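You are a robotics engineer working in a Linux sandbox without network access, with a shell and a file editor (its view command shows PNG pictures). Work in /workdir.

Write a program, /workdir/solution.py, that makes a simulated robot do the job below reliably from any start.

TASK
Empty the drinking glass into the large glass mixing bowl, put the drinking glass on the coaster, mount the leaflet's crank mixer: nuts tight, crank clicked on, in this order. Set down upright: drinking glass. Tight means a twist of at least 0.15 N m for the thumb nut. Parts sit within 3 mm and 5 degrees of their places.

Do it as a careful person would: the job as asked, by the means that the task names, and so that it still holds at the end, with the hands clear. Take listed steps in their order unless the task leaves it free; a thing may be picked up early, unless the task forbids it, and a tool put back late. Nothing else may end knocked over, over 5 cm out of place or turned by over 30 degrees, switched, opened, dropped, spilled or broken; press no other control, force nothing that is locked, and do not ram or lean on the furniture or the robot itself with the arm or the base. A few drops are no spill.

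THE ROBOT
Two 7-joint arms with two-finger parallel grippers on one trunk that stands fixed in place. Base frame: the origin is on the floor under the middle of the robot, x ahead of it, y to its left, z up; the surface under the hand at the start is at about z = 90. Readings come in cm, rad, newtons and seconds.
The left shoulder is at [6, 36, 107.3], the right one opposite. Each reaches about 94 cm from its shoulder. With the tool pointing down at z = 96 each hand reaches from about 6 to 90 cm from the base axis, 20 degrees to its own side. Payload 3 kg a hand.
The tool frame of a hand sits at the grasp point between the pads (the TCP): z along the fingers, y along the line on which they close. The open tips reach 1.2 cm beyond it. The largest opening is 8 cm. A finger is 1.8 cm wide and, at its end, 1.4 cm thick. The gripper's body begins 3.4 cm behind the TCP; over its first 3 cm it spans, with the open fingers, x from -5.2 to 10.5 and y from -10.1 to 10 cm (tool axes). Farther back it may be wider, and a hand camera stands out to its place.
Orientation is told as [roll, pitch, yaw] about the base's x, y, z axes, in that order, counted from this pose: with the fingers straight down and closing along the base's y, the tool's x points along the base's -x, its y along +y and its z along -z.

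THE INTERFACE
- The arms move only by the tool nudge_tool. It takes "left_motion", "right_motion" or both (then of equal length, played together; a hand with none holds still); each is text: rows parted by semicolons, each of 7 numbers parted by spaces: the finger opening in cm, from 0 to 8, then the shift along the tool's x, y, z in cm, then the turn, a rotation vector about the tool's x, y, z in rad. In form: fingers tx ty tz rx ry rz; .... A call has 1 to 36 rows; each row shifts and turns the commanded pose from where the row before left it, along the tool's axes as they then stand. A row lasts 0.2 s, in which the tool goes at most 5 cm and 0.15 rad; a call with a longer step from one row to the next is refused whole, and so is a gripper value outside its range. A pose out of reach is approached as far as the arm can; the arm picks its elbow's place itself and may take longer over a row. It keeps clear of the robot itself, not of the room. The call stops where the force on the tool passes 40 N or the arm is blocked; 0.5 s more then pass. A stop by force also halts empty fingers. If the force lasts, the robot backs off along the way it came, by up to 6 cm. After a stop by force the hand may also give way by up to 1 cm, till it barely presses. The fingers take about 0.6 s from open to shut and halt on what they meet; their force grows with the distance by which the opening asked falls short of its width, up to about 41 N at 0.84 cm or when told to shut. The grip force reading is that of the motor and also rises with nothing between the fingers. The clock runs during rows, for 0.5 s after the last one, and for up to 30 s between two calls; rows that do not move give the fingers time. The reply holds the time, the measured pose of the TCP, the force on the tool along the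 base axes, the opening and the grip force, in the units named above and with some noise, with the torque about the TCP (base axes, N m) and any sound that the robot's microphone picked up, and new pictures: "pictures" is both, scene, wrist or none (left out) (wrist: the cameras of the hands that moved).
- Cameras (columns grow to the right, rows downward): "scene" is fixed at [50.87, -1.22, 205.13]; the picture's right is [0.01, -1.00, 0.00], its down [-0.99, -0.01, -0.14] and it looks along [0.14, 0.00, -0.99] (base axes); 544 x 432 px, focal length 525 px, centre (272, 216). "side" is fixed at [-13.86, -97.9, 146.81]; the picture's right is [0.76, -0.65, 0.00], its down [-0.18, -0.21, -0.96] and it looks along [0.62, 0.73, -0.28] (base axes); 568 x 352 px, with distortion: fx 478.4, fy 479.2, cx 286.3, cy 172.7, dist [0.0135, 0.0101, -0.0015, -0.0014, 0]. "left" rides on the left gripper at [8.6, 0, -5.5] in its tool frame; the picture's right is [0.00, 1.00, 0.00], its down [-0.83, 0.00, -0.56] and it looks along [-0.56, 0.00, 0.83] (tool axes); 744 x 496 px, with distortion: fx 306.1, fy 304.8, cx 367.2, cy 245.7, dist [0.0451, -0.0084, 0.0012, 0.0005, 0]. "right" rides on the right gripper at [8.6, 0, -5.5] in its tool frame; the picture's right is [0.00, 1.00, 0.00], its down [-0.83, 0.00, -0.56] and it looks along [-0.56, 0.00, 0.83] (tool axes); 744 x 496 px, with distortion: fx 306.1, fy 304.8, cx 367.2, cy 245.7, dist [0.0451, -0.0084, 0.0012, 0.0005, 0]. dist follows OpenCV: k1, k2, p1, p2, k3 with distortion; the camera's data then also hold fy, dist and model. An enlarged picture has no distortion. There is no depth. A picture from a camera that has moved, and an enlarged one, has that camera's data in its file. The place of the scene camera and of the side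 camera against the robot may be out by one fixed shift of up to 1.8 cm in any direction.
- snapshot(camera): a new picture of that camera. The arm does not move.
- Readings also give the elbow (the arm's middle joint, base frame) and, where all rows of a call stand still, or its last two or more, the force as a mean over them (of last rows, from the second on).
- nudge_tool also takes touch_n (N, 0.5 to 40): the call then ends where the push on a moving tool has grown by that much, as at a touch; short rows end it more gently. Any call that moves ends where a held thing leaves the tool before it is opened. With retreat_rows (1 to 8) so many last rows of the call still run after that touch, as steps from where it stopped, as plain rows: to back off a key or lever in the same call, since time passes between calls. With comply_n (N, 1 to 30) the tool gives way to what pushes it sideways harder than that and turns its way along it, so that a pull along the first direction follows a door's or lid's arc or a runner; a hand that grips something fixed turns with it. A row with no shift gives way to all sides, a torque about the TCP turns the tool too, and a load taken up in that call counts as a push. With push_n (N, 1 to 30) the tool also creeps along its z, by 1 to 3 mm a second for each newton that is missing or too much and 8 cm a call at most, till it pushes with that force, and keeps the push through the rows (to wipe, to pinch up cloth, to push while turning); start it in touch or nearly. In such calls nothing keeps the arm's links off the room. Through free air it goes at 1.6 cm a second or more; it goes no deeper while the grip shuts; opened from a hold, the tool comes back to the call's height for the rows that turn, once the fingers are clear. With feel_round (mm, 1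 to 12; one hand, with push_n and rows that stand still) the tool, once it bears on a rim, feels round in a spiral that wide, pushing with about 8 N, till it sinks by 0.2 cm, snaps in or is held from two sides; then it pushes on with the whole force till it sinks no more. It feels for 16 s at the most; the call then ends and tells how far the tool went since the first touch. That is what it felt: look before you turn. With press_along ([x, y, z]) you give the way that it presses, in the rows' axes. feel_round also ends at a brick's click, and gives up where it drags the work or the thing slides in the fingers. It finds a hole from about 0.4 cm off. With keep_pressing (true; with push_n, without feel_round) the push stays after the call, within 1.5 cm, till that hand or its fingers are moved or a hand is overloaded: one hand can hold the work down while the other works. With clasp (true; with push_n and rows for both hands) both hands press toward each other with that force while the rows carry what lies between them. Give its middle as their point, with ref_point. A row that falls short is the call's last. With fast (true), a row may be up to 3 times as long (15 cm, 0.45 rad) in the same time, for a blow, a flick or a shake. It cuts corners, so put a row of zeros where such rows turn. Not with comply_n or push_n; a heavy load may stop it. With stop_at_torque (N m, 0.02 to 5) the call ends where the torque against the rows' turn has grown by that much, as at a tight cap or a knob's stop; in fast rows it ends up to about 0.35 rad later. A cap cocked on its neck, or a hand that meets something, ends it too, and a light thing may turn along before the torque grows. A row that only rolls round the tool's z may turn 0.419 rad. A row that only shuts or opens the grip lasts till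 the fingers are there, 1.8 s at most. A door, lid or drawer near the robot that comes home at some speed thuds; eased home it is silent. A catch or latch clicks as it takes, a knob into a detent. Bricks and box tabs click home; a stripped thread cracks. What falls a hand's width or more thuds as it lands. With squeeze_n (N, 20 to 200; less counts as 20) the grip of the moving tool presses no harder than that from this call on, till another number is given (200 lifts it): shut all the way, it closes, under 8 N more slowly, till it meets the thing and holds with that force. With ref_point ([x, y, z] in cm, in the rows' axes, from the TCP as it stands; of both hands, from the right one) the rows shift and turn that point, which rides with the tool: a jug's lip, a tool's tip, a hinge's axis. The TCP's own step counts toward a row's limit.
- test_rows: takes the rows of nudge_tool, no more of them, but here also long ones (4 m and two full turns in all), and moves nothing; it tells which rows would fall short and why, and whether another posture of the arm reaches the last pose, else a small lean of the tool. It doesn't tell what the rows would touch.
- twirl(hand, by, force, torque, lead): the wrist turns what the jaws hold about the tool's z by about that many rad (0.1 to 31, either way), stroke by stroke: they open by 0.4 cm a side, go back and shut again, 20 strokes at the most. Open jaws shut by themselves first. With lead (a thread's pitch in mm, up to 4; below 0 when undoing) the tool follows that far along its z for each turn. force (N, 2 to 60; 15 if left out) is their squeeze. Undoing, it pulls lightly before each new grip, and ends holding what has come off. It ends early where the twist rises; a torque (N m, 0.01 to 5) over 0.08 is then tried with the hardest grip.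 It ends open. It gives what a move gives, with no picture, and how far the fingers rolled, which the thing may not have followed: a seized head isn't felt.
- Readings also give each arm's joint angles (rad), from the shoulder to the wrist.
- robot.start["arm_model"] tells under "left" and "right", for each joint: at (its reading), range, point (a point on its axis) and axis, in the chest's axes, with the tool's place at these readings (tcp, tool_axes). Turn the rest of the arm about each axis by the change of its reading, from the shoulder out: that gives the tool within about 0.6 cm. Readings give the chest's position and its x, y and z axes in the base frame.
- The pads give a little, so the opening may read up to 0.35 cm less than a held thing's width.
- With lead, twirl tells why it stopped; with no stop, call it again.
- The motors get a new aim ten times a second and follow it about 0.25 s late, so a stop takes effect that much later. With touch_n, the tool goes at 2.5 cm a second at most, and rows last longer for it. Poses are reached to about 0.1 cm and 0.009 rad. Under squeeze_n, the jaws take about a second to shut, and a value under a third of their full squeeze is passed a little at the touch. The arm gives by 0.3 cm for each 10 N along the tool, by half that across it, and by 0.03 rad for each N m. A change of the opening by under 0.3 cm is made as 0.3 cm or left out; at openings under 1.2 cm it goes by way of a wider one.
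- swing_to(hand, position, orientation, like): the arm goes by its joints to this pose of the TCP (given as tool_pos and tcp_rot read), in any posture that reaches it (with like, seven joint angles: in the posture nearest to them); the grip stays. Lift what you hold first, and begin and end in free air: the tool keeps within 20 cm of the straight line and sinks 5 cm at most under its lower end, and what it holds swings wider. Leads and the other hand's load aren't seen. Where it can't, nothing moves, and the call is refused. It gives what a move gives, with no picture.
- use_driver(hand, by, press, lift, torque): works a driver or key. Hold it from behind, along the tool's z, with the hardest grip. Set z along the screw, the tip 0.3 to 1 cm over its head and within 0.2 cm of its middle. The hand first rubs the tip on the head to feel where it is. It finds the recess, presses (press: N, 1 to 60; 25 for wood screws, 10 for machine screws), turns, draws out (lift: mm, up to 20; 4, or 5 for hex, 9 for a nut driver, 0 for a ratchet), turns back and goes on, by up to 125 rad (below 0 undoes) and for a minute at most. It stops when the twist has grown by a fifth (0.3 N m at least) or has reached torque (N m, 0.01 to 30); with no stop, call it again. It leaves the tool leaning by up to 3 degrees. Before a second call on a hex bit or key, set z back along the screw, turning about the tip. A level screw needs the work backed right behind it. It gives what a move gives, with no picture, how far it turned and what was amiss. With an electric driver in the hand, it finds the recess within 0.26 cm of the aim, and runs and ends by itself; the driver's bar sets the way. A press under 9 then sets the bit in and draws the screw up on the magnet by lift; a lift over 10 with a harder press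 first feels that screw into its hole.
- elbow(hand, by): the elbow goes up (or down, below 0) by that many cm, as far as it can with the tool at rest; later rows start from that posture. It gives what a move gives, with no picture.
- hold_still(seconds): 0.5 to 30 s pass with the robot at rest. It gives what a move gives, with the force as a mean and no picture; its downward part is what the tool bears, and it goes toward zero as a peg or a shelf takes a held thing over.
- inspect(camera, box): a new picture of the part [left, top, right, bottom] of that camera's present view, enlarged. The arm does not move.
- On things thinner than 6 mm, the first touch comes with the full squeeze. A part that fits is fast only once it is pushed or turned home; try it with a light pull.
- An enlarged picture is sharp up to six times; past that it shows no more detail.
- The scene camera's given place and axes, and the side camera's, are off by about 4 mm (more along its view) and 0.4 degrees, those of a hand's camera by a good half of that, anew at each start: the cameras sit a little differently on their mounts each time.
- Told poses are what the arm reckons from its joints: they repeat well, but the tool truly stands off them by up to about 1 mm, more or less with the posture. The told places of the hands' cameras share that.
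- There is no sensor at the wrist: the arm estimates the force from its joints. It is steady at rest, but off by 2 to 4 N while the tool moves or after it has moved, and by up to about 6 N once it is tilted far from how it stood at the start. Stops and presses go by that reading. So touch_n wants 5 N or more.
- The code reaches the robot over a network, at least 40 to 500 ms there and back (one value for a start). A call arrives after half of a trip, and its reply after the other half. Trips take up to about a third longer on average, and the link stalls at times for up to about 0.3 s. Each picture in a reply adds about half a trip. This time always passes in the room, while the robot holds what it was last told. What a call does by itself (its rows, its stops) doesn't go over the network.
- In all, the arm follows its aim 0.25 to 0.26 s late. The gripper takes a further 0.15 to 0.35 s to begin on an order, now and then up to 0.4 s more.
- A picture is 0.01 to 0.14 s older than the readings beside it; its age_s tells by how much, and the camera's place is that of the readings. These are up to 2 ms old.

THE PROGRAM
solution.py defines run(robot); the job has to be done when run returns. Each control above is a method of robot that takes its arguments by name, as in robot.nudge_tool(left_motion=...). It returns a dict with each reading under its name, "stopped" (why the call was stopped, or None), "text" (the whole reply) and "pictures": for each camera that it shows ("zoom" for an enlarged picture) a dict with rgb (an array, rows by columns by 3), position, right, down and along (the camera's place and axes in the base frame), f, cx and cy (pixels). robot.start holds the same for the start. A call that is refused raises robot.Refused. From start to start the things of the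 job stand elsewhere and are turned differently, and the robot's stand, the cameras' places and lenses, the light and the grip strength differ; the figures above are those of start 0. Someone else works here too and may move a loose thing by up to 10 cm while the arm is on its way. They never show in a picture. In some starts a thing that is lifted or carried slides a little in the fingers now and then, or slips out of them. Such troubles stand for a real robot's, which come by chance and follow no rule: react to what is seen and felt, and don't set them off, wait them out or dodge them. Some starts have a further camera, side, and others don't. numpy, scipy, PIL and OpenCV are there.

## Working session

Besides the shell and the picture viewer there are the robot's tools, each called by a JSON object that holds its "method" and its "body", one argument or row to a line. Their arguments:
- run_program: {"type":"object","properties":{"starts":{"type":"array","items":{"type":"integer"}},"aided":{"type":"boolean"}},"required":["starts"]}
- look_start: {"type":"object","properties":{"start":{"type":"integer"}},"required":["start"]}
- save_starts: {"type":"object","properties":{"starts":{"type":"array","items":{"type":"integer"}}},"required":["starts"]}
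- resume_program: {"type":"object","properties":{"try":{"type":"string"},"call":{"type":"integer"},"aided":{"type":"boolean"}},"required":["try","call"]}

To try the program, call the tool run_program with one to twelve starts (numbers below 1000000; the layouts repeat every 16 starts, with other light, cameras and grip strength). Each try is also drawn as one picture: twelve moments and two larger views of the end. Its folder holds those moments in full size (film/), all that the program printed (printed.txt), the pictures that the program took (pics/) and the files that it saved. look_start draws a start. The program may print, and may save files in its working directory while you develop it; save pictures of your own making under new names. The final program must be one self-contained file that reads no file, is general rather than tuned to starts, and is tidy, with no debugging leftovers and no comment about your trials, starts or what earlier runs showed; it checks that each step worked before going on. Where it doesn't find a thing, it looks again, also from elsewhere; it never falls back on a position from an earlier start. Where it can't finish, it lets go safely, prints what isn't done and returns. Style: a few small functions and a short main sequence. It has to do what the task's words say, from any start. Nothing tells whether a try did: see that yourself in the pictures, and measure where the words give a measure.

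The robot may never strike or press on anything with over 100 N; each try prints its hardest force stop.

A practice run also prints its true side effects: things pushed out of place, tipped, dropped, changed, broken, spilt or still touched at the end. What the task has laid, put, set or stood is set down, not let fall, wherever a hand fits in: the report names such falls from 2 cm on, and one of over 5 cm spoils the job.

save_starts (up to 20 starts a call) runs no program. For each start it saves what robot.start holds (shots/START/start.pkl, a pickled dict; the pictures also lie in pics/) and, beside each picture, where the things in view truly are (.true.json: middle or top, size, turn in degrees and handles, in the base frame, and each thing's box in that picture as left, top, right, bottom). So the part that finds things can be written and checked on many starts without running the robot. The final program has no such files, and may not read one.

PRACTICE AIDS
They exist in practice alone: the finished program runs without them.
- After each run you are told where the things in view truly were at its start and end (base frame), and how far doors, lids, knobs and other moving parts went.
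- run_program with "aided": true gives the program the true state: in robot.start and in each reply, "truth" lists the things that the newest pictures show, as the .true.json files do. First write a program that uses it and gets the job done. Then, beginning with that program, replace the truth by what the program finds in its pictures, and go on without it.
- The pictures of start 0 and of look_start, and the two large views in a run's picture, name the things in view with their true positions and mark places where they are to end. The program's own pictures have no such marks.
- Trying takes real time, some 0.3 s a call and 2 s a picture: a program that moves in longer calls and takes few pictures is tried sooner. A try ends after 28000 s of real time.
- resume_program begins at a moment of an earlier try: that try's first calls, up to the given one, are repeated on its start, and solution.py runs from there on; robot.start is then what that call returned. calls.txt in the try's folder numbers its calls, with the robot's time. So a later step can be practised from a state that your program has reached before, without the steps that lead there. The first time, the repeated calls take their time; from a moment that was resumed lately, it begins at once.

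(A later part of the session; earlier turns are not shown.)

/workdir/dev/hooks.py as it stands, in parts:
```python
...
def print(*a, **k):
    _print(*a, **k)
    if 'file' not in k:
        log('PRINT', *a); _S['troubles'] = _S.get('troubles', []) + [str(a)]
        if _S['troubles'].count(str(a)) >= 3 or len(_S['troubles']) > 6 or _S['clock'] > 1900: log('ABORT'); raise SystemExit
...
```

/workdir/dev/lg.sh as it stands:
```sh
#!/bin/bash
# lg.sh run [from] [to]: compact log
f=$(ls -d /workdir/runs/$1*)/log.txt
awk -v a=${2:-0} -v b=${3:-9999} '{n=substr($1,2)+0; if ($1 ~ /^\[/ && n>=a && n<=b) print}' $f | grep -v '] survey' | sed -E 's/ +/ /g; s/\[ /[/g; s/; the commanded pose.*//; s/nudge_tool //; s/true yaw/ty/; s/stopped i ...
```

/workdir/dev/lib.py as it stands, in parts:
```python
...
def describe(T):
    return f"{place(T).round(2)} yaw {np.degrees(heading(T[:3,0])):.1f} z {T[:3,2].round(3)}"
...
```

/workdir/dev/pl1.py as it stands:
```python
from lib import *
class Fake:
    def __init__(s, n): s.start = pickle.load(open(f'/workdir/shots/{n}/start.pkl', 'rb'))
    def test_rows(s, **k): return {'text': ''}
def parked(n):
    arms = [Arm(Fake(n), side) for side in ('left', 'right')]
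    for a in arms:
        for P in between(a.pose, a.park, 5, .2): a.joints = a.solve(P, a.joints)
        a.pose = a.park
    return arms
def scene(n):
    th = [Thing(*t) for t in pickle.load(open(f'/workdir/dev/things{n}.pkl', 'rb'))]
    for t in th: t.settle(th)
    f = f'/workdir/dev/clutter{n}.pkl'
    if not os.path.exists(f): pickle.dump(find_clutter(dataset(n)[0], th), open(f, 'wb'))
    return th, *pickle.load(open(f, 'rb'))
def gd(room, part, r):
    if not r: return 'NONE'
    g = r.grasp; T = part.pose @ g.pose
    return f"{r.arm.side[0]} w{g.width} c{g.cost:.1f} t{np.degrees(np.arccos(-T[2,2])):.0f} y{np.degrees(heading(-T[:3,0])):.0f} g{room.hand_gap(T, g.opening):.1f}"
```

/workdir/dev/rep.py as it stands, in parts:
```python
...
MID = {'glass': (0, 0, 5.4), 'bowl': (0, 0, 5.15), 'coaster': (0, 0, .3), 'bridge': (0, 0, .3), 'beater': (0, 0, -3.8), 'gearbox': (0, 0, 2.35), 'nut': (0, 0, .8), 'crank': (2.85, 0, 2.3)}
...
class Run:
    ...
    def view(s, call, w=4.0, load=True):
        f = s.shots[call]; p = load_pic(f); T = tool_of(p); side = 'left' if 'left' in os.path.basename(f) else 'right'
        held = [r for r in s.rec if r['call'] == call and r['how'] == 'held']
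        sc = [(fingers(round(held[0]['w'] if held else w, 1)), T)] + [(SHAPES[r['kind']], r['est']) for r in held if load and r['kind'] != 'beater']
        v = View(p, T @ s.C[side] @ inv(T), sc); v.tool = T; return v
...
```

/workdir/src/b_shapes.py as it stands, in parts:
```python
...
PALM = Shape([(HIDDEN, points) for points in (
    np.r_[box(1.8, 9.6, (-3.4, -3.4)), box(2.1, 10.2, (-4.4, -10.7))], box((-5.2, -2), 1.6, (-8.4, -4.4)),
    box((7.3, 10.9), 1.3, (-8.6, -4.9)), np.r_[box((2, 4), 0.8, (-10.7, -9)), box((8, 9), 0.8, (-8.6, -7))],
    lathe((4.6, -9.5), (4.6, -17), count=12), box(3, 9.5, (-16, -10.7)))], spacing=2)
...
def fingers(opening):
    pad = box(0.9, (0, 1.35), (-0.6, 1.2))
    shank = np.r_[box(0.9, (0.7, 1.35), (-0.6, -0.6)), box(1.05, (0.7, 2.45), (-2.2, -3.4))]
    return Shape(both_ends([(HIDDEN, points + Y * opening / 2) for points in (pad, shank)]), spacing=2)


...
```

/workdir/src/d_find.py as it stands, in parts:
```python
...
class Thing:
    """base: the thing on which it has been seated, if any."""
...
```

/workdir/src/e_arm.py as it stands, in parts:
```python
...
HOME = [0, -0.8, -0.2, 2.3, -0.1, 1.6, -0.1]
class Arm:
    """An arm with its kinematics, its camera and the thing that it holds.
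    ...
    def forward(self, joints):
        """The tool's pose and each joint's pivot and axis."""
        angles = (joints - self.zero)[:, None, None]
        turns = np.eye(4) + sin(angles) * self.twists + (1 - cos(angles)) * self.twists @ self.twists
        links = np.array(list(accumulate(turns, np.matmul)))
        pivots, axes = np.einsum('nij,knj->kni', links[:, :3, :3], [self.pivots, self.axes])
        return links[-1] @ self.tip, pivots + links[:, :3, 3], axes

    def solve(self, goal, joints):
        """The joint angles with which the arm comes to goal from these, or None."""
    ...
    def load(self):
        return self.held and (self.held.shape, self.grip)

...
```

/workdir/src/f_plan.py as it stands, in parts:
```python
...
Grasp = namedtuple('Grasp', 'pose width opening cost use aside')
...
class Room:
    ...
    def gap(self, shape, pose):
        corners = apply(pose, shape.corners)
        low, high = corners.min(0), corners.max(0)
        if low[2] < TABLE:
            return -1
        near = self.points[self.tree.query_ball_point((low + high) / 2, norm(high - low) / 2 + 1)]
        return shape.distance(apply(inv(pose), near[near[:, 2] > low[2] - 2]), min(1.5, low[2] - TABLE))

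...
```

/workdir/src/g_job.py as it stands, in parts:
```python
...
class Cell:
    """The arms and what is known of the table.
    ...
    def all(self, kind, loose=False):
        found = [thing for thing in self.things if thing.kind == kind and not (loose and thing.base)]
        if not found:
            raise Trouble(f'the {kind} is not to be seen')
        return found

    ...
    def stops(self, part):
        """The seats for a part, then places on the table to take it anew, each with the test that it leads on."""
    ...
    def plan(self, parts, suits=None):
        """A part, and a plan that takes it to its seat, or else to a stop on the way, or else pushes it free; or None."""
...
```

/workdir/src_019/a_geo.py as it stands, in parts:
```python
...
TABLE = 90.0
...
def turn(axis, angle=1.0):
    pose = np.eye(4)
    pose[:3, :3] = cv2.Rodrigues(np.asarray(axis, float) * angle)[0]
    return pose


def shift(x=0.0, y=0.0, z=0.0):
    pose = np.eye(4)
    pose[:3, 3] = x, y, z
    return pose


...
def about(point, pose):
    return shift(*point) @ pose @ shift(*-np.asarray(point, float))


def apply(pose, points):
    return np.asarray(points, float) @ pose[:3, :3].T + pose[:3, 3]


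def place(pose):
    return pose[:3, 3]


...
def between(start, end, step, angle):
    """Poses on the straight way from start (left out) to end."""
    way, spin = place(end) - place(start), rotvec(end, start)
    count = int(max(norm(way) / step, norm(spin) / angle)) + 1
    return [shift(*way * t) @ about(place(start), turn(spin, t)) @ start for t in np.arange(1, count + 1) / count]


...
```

View /workdir/pics/m.png

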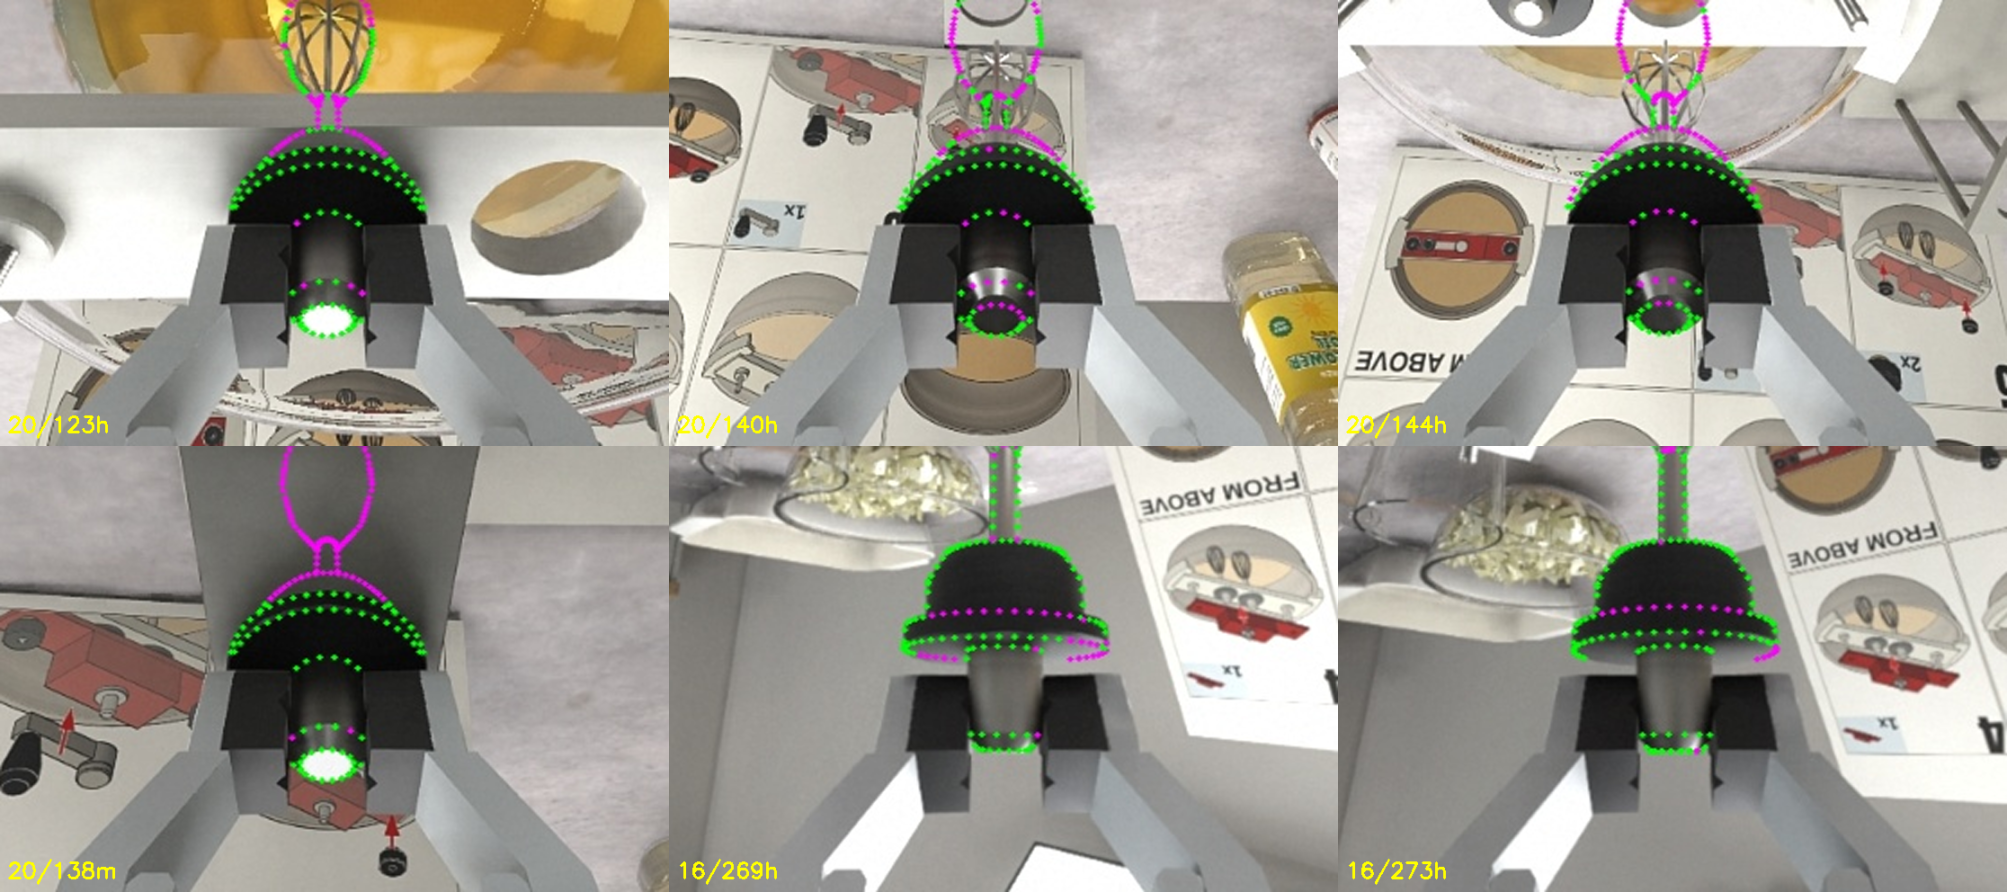

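```bash
cd /workdir && for r in runs/01[5-9]* runs/02[12]*; do [ -f $r/log.txt ] && awk -v r=$r '/approach/{k=$3" w"$6} /closed/{c=$1} /left the tool/ && /nudge/{print r, k, "closed", c, $1, $5,$6,$7,$8,$9}' $r/log.txt | cut -c1-130; done; W=170 dev/lg.sh 022_start19 80 90;  W=170 dev/lg.sh 022_start19 724 735
cat > dev/t10.py <<'E'
from rep import *
from pl1 import Fake
def restore(name, k, n=0):
    st = pickle.load(open(f'/workdir/runs/{name}/state_{k:02d}.pkl', 'rb')); robot = Fake(n)
    cell = Cell.__new__(Cell); cell.__dict__.update(st['cell']); cell.robot = robot; cell.table = Thing('coaster', shift(z=TABLE))
    cell.things = [Thing(d['kind'], d['pose']) for d in st['things']]
    for t, d in zip(cell.things, st['things']): t.__dict__.update({**d, 'shape': t.shape, 'base': None if d['base'] is None else cell.things[d['base']]})
    cell.arms = []
    for d in st['arms']:
        a = Arm.__new__(Arm); a.__dict__.update(d); a.robot = robot; a.held = None if d['held'] is None else cell.things[d['held']]; a.grasp = d['grasp'] and Grasp(*d['grasp']); cell.arms.append(a)
        if not a.held:
            a.joints = np.array(HOME, float) * ([1] * 7 if a.sign > 0 else [-1, 1, -1, 1, -1, 1, -1]); a.pose = a.forward(a.joints)[0]
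            for P in between(a.pose, a.park, 5, .2): a.joints = a.solve(P, a.joints)
            a.pose = a.park
    return cell
if __name__ == '__main__':
    c = restore('022_start26', 12); part, plan = c.plan(c.all('crank')); arm = plan.arm
    print(arm.side, place(plan.entry[-1]), plan.grasp.width, describe(part.pose))
    R = Run('022_start26'); T = R.view(722).tool
    pose = part.pose; pose = about(apply(pose, MID['crank']), turn(Z, radians(-1)) @ turn(pose[:3, 0], radians(1.7) * np.sign(-pose[2, 1]))) @ pose
    pose = shift(*np.array([62.75, -18.09, 110.07]) - apply(pose, MID['crank'])) @ pose; print(describe(pose))
    room = c.room(part)
    for name, grip in (('plan', inv(plan.grasp.pose)), ('real', inv(T) @ pose)):
        part.pose = T @ grip
        for seats, _ in c.stops(part)[1:]:
            tl = [s.base.pose @ p @ inv(grip) for s in seats for p in s.poses]
            print(name, 'fingers', np.round([room.gap(fingers(3.35), t) for t in tl][:3], 2), 'palm', np.round([room.gap(PALM, t) for t in tl][:3], 2))
E
cd dev; OMP_NUM_THREADS=1 python t10.py
```

```text
runs/016_start2 beater w2.8 closed  [107] [44.01, 34.11, 128.01] F [0.4,
runs/021_start18 beater w1.8 closed [141] [142] [85.08, 24.55, 96.32] F [1.6,
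runs/021_start18 gearbox w1 closed [247] [248] [58.69, 13.2, 100.87] F [0.4,
runs/021_start25 beater w3.7 closed [148] [149] [82.08, 33.96, 99.94] F [-0.1,
runs/021_start26 bridge w4.8 closed [80] [81] [64.0, 36.44, 105.38] F [-0.4,
runs/022_start16 beater w3.7 closed [169] [170] [69.36, 13.46, 100.88] F [0.8,
runs/022_start19 beater w1.8 closed [208] [209] [61.07, -1.76, 110.24] F [2.6,
runs/022_start19 gearbox w4 closed [314] [315] [66.0, 26.09, 108.29] F [-2.6,
runs/022_start26 beater w1.4 closed [171] [176] [40.21, 4.69, 108.44] F [4.2,
runs/022_start26 beater w1.4 closed [374] [378] [41.95, 13.33, 111.92] F [-1.0,
[80] meas bridge [0.81] n1 moved 0.06 at [69.05 36.61 93.3 ] yaw 0.2 tilt 0.0 ERR [0.05 0.11 0. ] ty 0.0 tilt 0
[80] closed 4.75 33.7
[82] held bridge [0.71, 0.72, 0.72] 0.72 slid 0.03 w 4.75 at [69.04 36.64 105.73] yaw 0.2 tilt 0.0 ERR [0.04 0.04 0.03] ty 0.0 tilt 0
[84] lower bridge on bowl [75.02 10.21 101.35] lean 0 yaw 90
[86] held bridge [0.7, 0.74, 0.78] 0.78 slid 0.16 w 4.75 at [74.98 5.24 104.64] yaw 90.2 tilt 0.7 ERR [-0.02 0.04 -0.06] ty 90.0 tilt 0
[86] TROUBLE in measure the bowl may not be where it was [0.11]
[86] PRINT the bowl may not be where it was
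[86] LETGO
[88] held bridge [0.77, 0.77, 0.78] 0.78 slid 0.01 w 4.75 at [74.98 5.23 104.63] yaw 90.2 tilt 0.7 ERR [-0.02 0.03 -0.07] ty 90.0 tilt 0
[724] held crank [0.66, 0.66, 0.68] 0.68 slid 0.00 w 2.14 at [74.76 2.17 110.08] yaw -90.1 tilt 0.1 ERR [-0.04 0.07 -0.12] ty -90.0 tilt 1
[724] meas gearbox [0.69] n2 moved 0.14 at [74.72 5.16 104.38] yaw -89.6 tilt 0.0 ERR [-0.08 0.16 0.08] ty -90.0 tilt 0
[728] left [74.81, 5.06, 107.76] F [-3.2, -1.5, 0.3] op 2.14 ["r 10: TOUCH
[729] held crank [0.64, 0.65, 0.61] 0.65 slid 0.01 w 2.14 at [74.76 2.19 108.59] yaw -89.6 tilt 0.1 ERR [-0.04 -0.01 -0.01] ty -89.0 tilt 1
[729] lowered True off [0.02 -0.12 0.17] dist 0.21 q [0.32 0.76 0.19 0.93 -0.12 1.46 2.04]
[730] left {'push_n': 20} [74.8, 5.09, 106.85] F [-0.9, -2.9, 18.8] op 2.14 []
[731] left {'push_n': 30} [74.95, 5.08, 106.65] F [-3.7, 1.4, 1.1] op 2.16 ['heard: snap', 'r 7: the force on the tool passed its limit at 40 N (the readings are from ']
[732] left {'push_n': 5} [74.94, 5.08, 106.65] F [-2.2, 0.7, 5.3] op 2.16 []
[734] put done
[734] ==== step 13 withdraw clock 1244.5 real 2901
[734] LETGO
right [ 62.692 -14.968  92.376] 2.35 [ 61.87 -21.58  91.89] yaw 115.3 z [0.895 0.43  0.117]
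[ 61.86 -21.64 109.85] yaw 114.3 z [0.899 0.413 0.147]
plan fingers [1.5 1.5 1.5] palm [-1 -1 -1]
plan fingers [0.11 0.11 0.11] palm [1.5 1.5 1.5]
real fingers [1.5 1.5 1.5] palm [-1 -1 -1]
real fingers [0.13 0.13 0.13] palm [1.5 1.5 1.5]
```

```bash
cd /workdir; wc -l src/*.py dev/hooks.py; cat src/a_geo.py src/b_shapes.py
```

```text
  164 src/a_geo.py
   79 src/b_shapes.py
  103 src/c_vis.py
  238 src/d_find.py
  140 src/e_arm.py
  246 src/f_plan.py
  375 src/g_job.py
  174 src/h_main.py
  131 dev/hooks.py
 1650 total
"""Pours the glass into the bowl, sets it on the coaster and mounts the crank mixer.

Lengths are in cm and angles in rad. A pose is a 4 x 4 matrix in the base frame.
Things are found by fitting their shapes to the pictures of the hand cameras.
"""
from collections import namedtuple
from functools import lru_cache
from itertools import accumulate, product

import cv2
import numpy as np
from numpy import cos, pi, radians, sin
from numpy.linalg import inv, norm
from scipy.spatial import ConvexHull, cKDTree

TABLE = 90.0
X, Y, Z = np.eye(3)


class Trouble(Exception):
    """A step did not work."""


# ---------------------------------------------------------------- poses

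def turn(axis, angle=1.0):
    pose = np.eye(4)
    pose[:3, :3] = cv2.Rodrigues(np.asarray(axis, float) * angle)[0]
    return pose


def shift(x=0.0, y=0.0, z=0.0):
    pose = np.eye(4)
    pose[:3, 3] = x, y, z
    return pose


def frame(axes, origin):
    return np.r_[np.transpose([*axes, origin]), [[0, 0, 0, 1]]]


def about(point, pose):
    return shift(*point) @ pose @ shift(*-np.asarray(point, float))


def apply(pose, points):
    return np.asarray(points, float) @ pose[:3, :3].T + pose[:3, 3]


def place(pose):
    return pose[:3, 3]


def rotvec(pose, start=np.eye(4)):
    return cv2.Rodrigues(pose[:3, :3] @ start[:3, :3].T)[0].ravel()


def heading(vector):
    return np.arctan2(vector[1], vector[0])


def unit(vectors):
    return vectors / (norm(vectors, axis=-1, keepdims=True) + 1e-12)


def tool_pose(position, yaw=0.0, pitch=0.0, roll=0.0):
    return shift(*position) @ turn(Z, yaw) @ turn(Y, pitch) @ turn(X, roll) @ turn(Y, pi)


def between(start, end, step, angle):
    """Poses on the straight way from start (left out) to end."""
    way, spin = place(end) - place(start), rotvec(end, start)
    count = int(max(norm(way) / step, norm(spin) / angle)) + 1
    return [shift(*way * t) @ about(place(start), turn(spin, t)) @ start for t in np.arange(1, count + 1) / count]


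# ---------------------------------------------------------------- shapes

def circle(radius, z, x=0.0, y=0.0, count=24, start=0.0, end=2 * pi):
    angles = np.linspace(start, end, count, endpoint=end - start < 6)
    return np.c_[x + radius * cos(angles), y + radius * sin(angles), np.full(count, z)]


def lathe(*profile, x=0.0, y=0.0, count=24):
    return np.vstack([circle(radius, z, x, y, count) for radius, z in profile])


def box(xs, ys, zs):
    xs, ys, zs = [(-v, v) if np.isscalar(v) else v for v in (xs, ys, zs)]
    return np.array(list(product(xs, ys, zs)), float)


def hull_edges(points, spacing):
    """Face planes of a convex piece, and samples of its edges: point, tangent, both normals, length."""
    hull = ConvexHull(points)
    samples = []
    for face, corners in enumerate(hull.simplices):
        for k, other in enumerate(hull.neighbors[face]):
            first, second = hull.equations[[face, other], :3]
            if face < other and first @ second < 0.99999:
                a, b = points[np.delete(corners, k)]
                count = int(norm(b - a) / spacing) + 1
                samples += [[*a + (b - a) * (i + 0.5) / count, *unit(b - a), *first, *second, norm(b - a) / count]
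                            for i in range(count)]
    return np.unique(hull.equations.round(5), axis=0), np.array(samples)


def loop_edges(loop, normal=Z):
    """Samples of a closed line on a face."""
    sides = np.roll(loop, -1, 0) - loop
    normals = np.tile(normal, (len(loop), 2))
    return np.c_[loop + sides / 2, unit(sides), normals, norm(sides, axis=1)]


PLAIN, DARK, RED, RIM, HIDDEN = range(5)


class Shape:
    """Convex pieces and lines on them, each with its tone, and further points that are in the way."""

    def __init__(self, pieces=(), lines=(), bulk=(), spacing=0.3):
        self.solids, samples, tones, sharp = [], [np.zeros((0, 13))], [], []
        for tone, points in pieces:
            planes, edges = hull_edges(points, spacing)
            middle = points.mean(0)
            self.solids.append((planes, middle, norm(points - middle, axis=1).max()))
            samples.append(edges)
            tones += [tone] * len(edges)
            sharp += list((edges[:, 6:9] * edges[:, 9:12]).sum(1) < 0.75)
        for tone, loop in lines:
            samples.append(loop_edges(loop))
            tones += [tone] * len(loop)
            sharp += [True] * len(loop)
        self.edges, self.tones, self.sharp = np.vstack(samples), np.array(tones), np.array(sharp, bool)
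        self.corners = np.vstack([*[points for _, points in pieces], *bulk])
        cloud = np.vstack([self.edges[:, :3], *bulk])
        self.cloud = cloud[np.unique((cloud / 0.45).round(), axis=0, return_index=True)[1]]

    def distance(self, points, reach):
        """How near the points come to the pieces, up to reach."""
        for planes, middle, radius in self.solids:
            near = points[((points - middle) ** 2).sum(1) < (radius + reach) ** 2]
            if len(near):
                reach = min(reach, (near @ planes[:, :3].T + planes[:, 3]).max(1).min())
        return reach

    def hides(self, points, eye, swell=-0.03):
        """Which of the points lie behind a piece, as seen from eye."""
        hidden = np.zeros(len(points), bool)
        rays = points - eye
        for planes, middle, radius in self.solids:
            near = norm(np.cross(unit(rays), middle - eye), axis=1) < radius + 1
            slope = rays[near] @ planes[:, :3].T + 1e-9
            meet = (swell - planes[:, 3] - planes[:, :3] @ eye) / slope
            hidden[near] |= np.where(slope < 0, meet, 0).max(1) < np.where(slope > 0, meet, 1).min(1).clip(None, 1)
        return hidden

    def outline(self, eye):
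        """Indices of the edge samples seen from eye, and which of them lie on the silhouette."""
        rays = eye - self.edges[:, :3]
        first, second = (rays * self.edges[:, 6:9]).sum(1) > 0, (rays * self.edges[:, 9:12]).sum(1) > 0
        seen = np.flatnonzero(((first != second) | (first & self.sharp) | (self.tones == RIM)) & (self.tones != HIDDEN))
        seen = seen[~self.hides(self.edges[seen, :3], eye)]
        return seen, (first != second)[seen]


def both_ends(items):
    return items + [(tone, points * [-1, -1, 1]) for tone, points in items]


def arc_piece(inner, outer, low, high, start, end):
    return np.vstack([circle(r, z, count=3, start=start, end=end) for r in (inner, outer) for z in (low, high)])


def bowl_shape(radius, height):
    wall = [circle(radius * np.interp(z / height, [0, 0.15, 0.3, 0.5, 0.75, 1], [0.45, 0.62, 0.75, 0.87, 0.96, 1]), z,
                   count=120) for z in np.linspace(0, height, 14)]
    return Shape(lines=[(RIM, circle(radius - 0.2, height - 0.15, count=120))], bulk=wall)


def board_shape(length, width, *pieces):
    top = list(product(np.arange(-length / 2, length / 2, 0.8), np.arange(-width / 2, width / 2, 0.8), [0.8]))
    return Shape([(PLAIN, box(length / 2, width / 2, (0, 0.8))), *pieces], bulk=[top], spacing=0.5)


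def leaflet_shape():
    """A leaning sheet, known by its edges and by the first and the last of its pictures."""
    face = shift(-9.65) @ turn(Y, -pi / 3)
    prints = [circle(4.2, 0, 6.9, -15.1, 40), circle(4.45, 0, 0, 15.1, 40) * [0.78, 1, 1] + 19.5 * X]
    sheet = list(product(np.linspace(0, 30.6, 36), np.linspace(-21, 21, 50), [0]))
    return Shape([(PLAIN, apply(face, box((0.4, 30.6), 21, (-0.1, 0))))], [(PLAIN, apply(face, loop)) for loop in prints * 2],
                 [apply(face, sheet)], spacing=1)


STUD, HOLE = 8.2, 2.15

# Small features that matter are listed several times, to weigh more in a fit.
SHAPES = {
    'bridge': Shape(both_ends([(PLAIN, lathe((0.9, 0), (0.9, 0.6), x=STUD)),
                               *[(PLAIN, lathe((0.3, 0.6), (0.3, 2.65), (0.2, 2.8), x=STUD, count=12))] * 6,
                               *[(HIDDEN, arc_piece(10.4, 12.2, -2.2, -0.4, a, a + 0.18)) for a in (-0.36, -0.18, 0, 0.18)]])
                    + [(PLAIN, box(10.8, 2.4, (-1, 0)))],
                    both_ends([(PLAIN, circle(1.575, 0, HOLE, count=36))])),
    'gearbox': Shape([(RED, box(9.6, 2, (0, 0.4))),
                      (RED, np.vstack([box(4.04 - inset, 2.07 - inset, (0.4, z))
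                                       for inset, z in ((0, 2.6), (0.07, 2.82), (0.24, 2.95), (0.44, 2.97))])),
                      (PLAIN, lathe((1.1, 3), (1.1, 3.28))), (PLAIN, lathe((0.49, 3.28), (0.49, 4.55), (0.38, 4.7)))],
                     both_ends([(PLAIN, circle(0.39, 0.4, STUD, count=16))]) * 5),
    'beater': Shape([(DARK, lathe((1.88, 0), (1.88, 0.4))), (DARK, lathe((1.5, 0), (1.5, -0.85), (1.2, -1.4))),
                     (PLAIN, lathe((0.7, 0.4), (0.7, 1.85), (0.45, 2.1), count=16)),
                     (PLAIN, lathe((0.25, -1.4), (0.25, -3.85), count=12)),
                     (PLAIN, lathe((0.25, -3.85), (1.05, -5.5), (1.35, -6.9), (1.35, -8.1), (0.88, -9.2), (0.1, -9.6), count=16))]),
    'nut': Shape([(DARK, lathe((1.33, 0.62), (1.33, 1.48), (1.24, 1.6))), (HIDDEN, lathe((0.7, 0), (0.7, 0.62), count=12))],
                 [(PLAIN, circle(0.32, 1.6, count=12))] * 3),
    'crank': Shape([(PLAIN, lathe((1.1, 0), (1.1, 1.9))), (PLAIN, box((0.85, 6.25), 0.65, (0, 1.1))),
                    (DARK, lathe((0.65, 1.1), (1.2, 3.3), (1.2, 4.05), (0.8, 4.6), x=5.6))]),
    'glass': Shape([(HIDDEN, lathe((3, 0), (4.06, 10.6)))], [(RIM, circle(4.0, 10.8, count=72))]),
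    'bowl': bowl_shape(11.4, 10.3),
    'side bowl': bowl_shape(9.9, 9.0),
    'coaster': Shape([(PLAIN, lathe((4.8, 0), (4.8, 0.6), count=48))]),
    'mixer board': board_shape(34, 23, (PLAIN, box((3.8, 15.8), (-8.4, -4), (10.7, 11.2))),
                               *[(PLAIN, box(0.27, 0.27, (0.8, 10.7)) + (9.8 + x, y - 6.2, 0))
                                 for x, y in product((-5.7, 5.7), (-1.9, 1.9))]),
    'crank board': board_shape(13, 15, *[(PLAIN, lathe((0.25, 0.8), (0.25, 1.6), x=-3.5, y=y, count=8)) for y in (-3.5, 3.5)]),
    'leaflet': leaflet_shape(),
}

PALM = Shape([(HIDDEN, points) for points in (
    np.r_[box(1.8, 9.6, (-3.4, -3.4)), box(2.1, 10.2, (-4.4, -10.7))], box((-5.2, -2), 1.6, (-8.4, -4.4)),
    box((7.3, 10.9), 1.3, (-8.6, -4.9)), np.r_[box((2, 4), 0.8, (-10.7, -9)), box((8, 9), 0.8, (-8.6, -7))],
    lathe((4.6, -9.5), (4.6, -17), count=12), box(3, 9.5, (-16, -10.7)))], spacing=2)


@lru_cache
def fingers(opening):
    pad = box(0.9, (0, 1.35), (-0.6, 1.2))
    shank = np.r_[box(0.9, (0.7, 1.35), (-0.6, -0.6)), box(1.05, (0.7, 2.45), (-2.2, -3.4))]
    return Shape(both_ends([(HIDDEN, points + Y * opening / 2) for points in (pad, shank)]), spacing=2)


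# The dark sides of the open pads that face the camera, without their ragged inner edges.
OPEN_PADS = Shape([(DARK, box((0.89, 0.9), (4.2 * side, 4.87 * side), (-0.56, 0.92))) for side in (1, -1)], spacing=0.05)
OPEN_PADS.tones[abs(OPEN_PADS.edges[:, 1]) < 4.25] = HIDDEN
```

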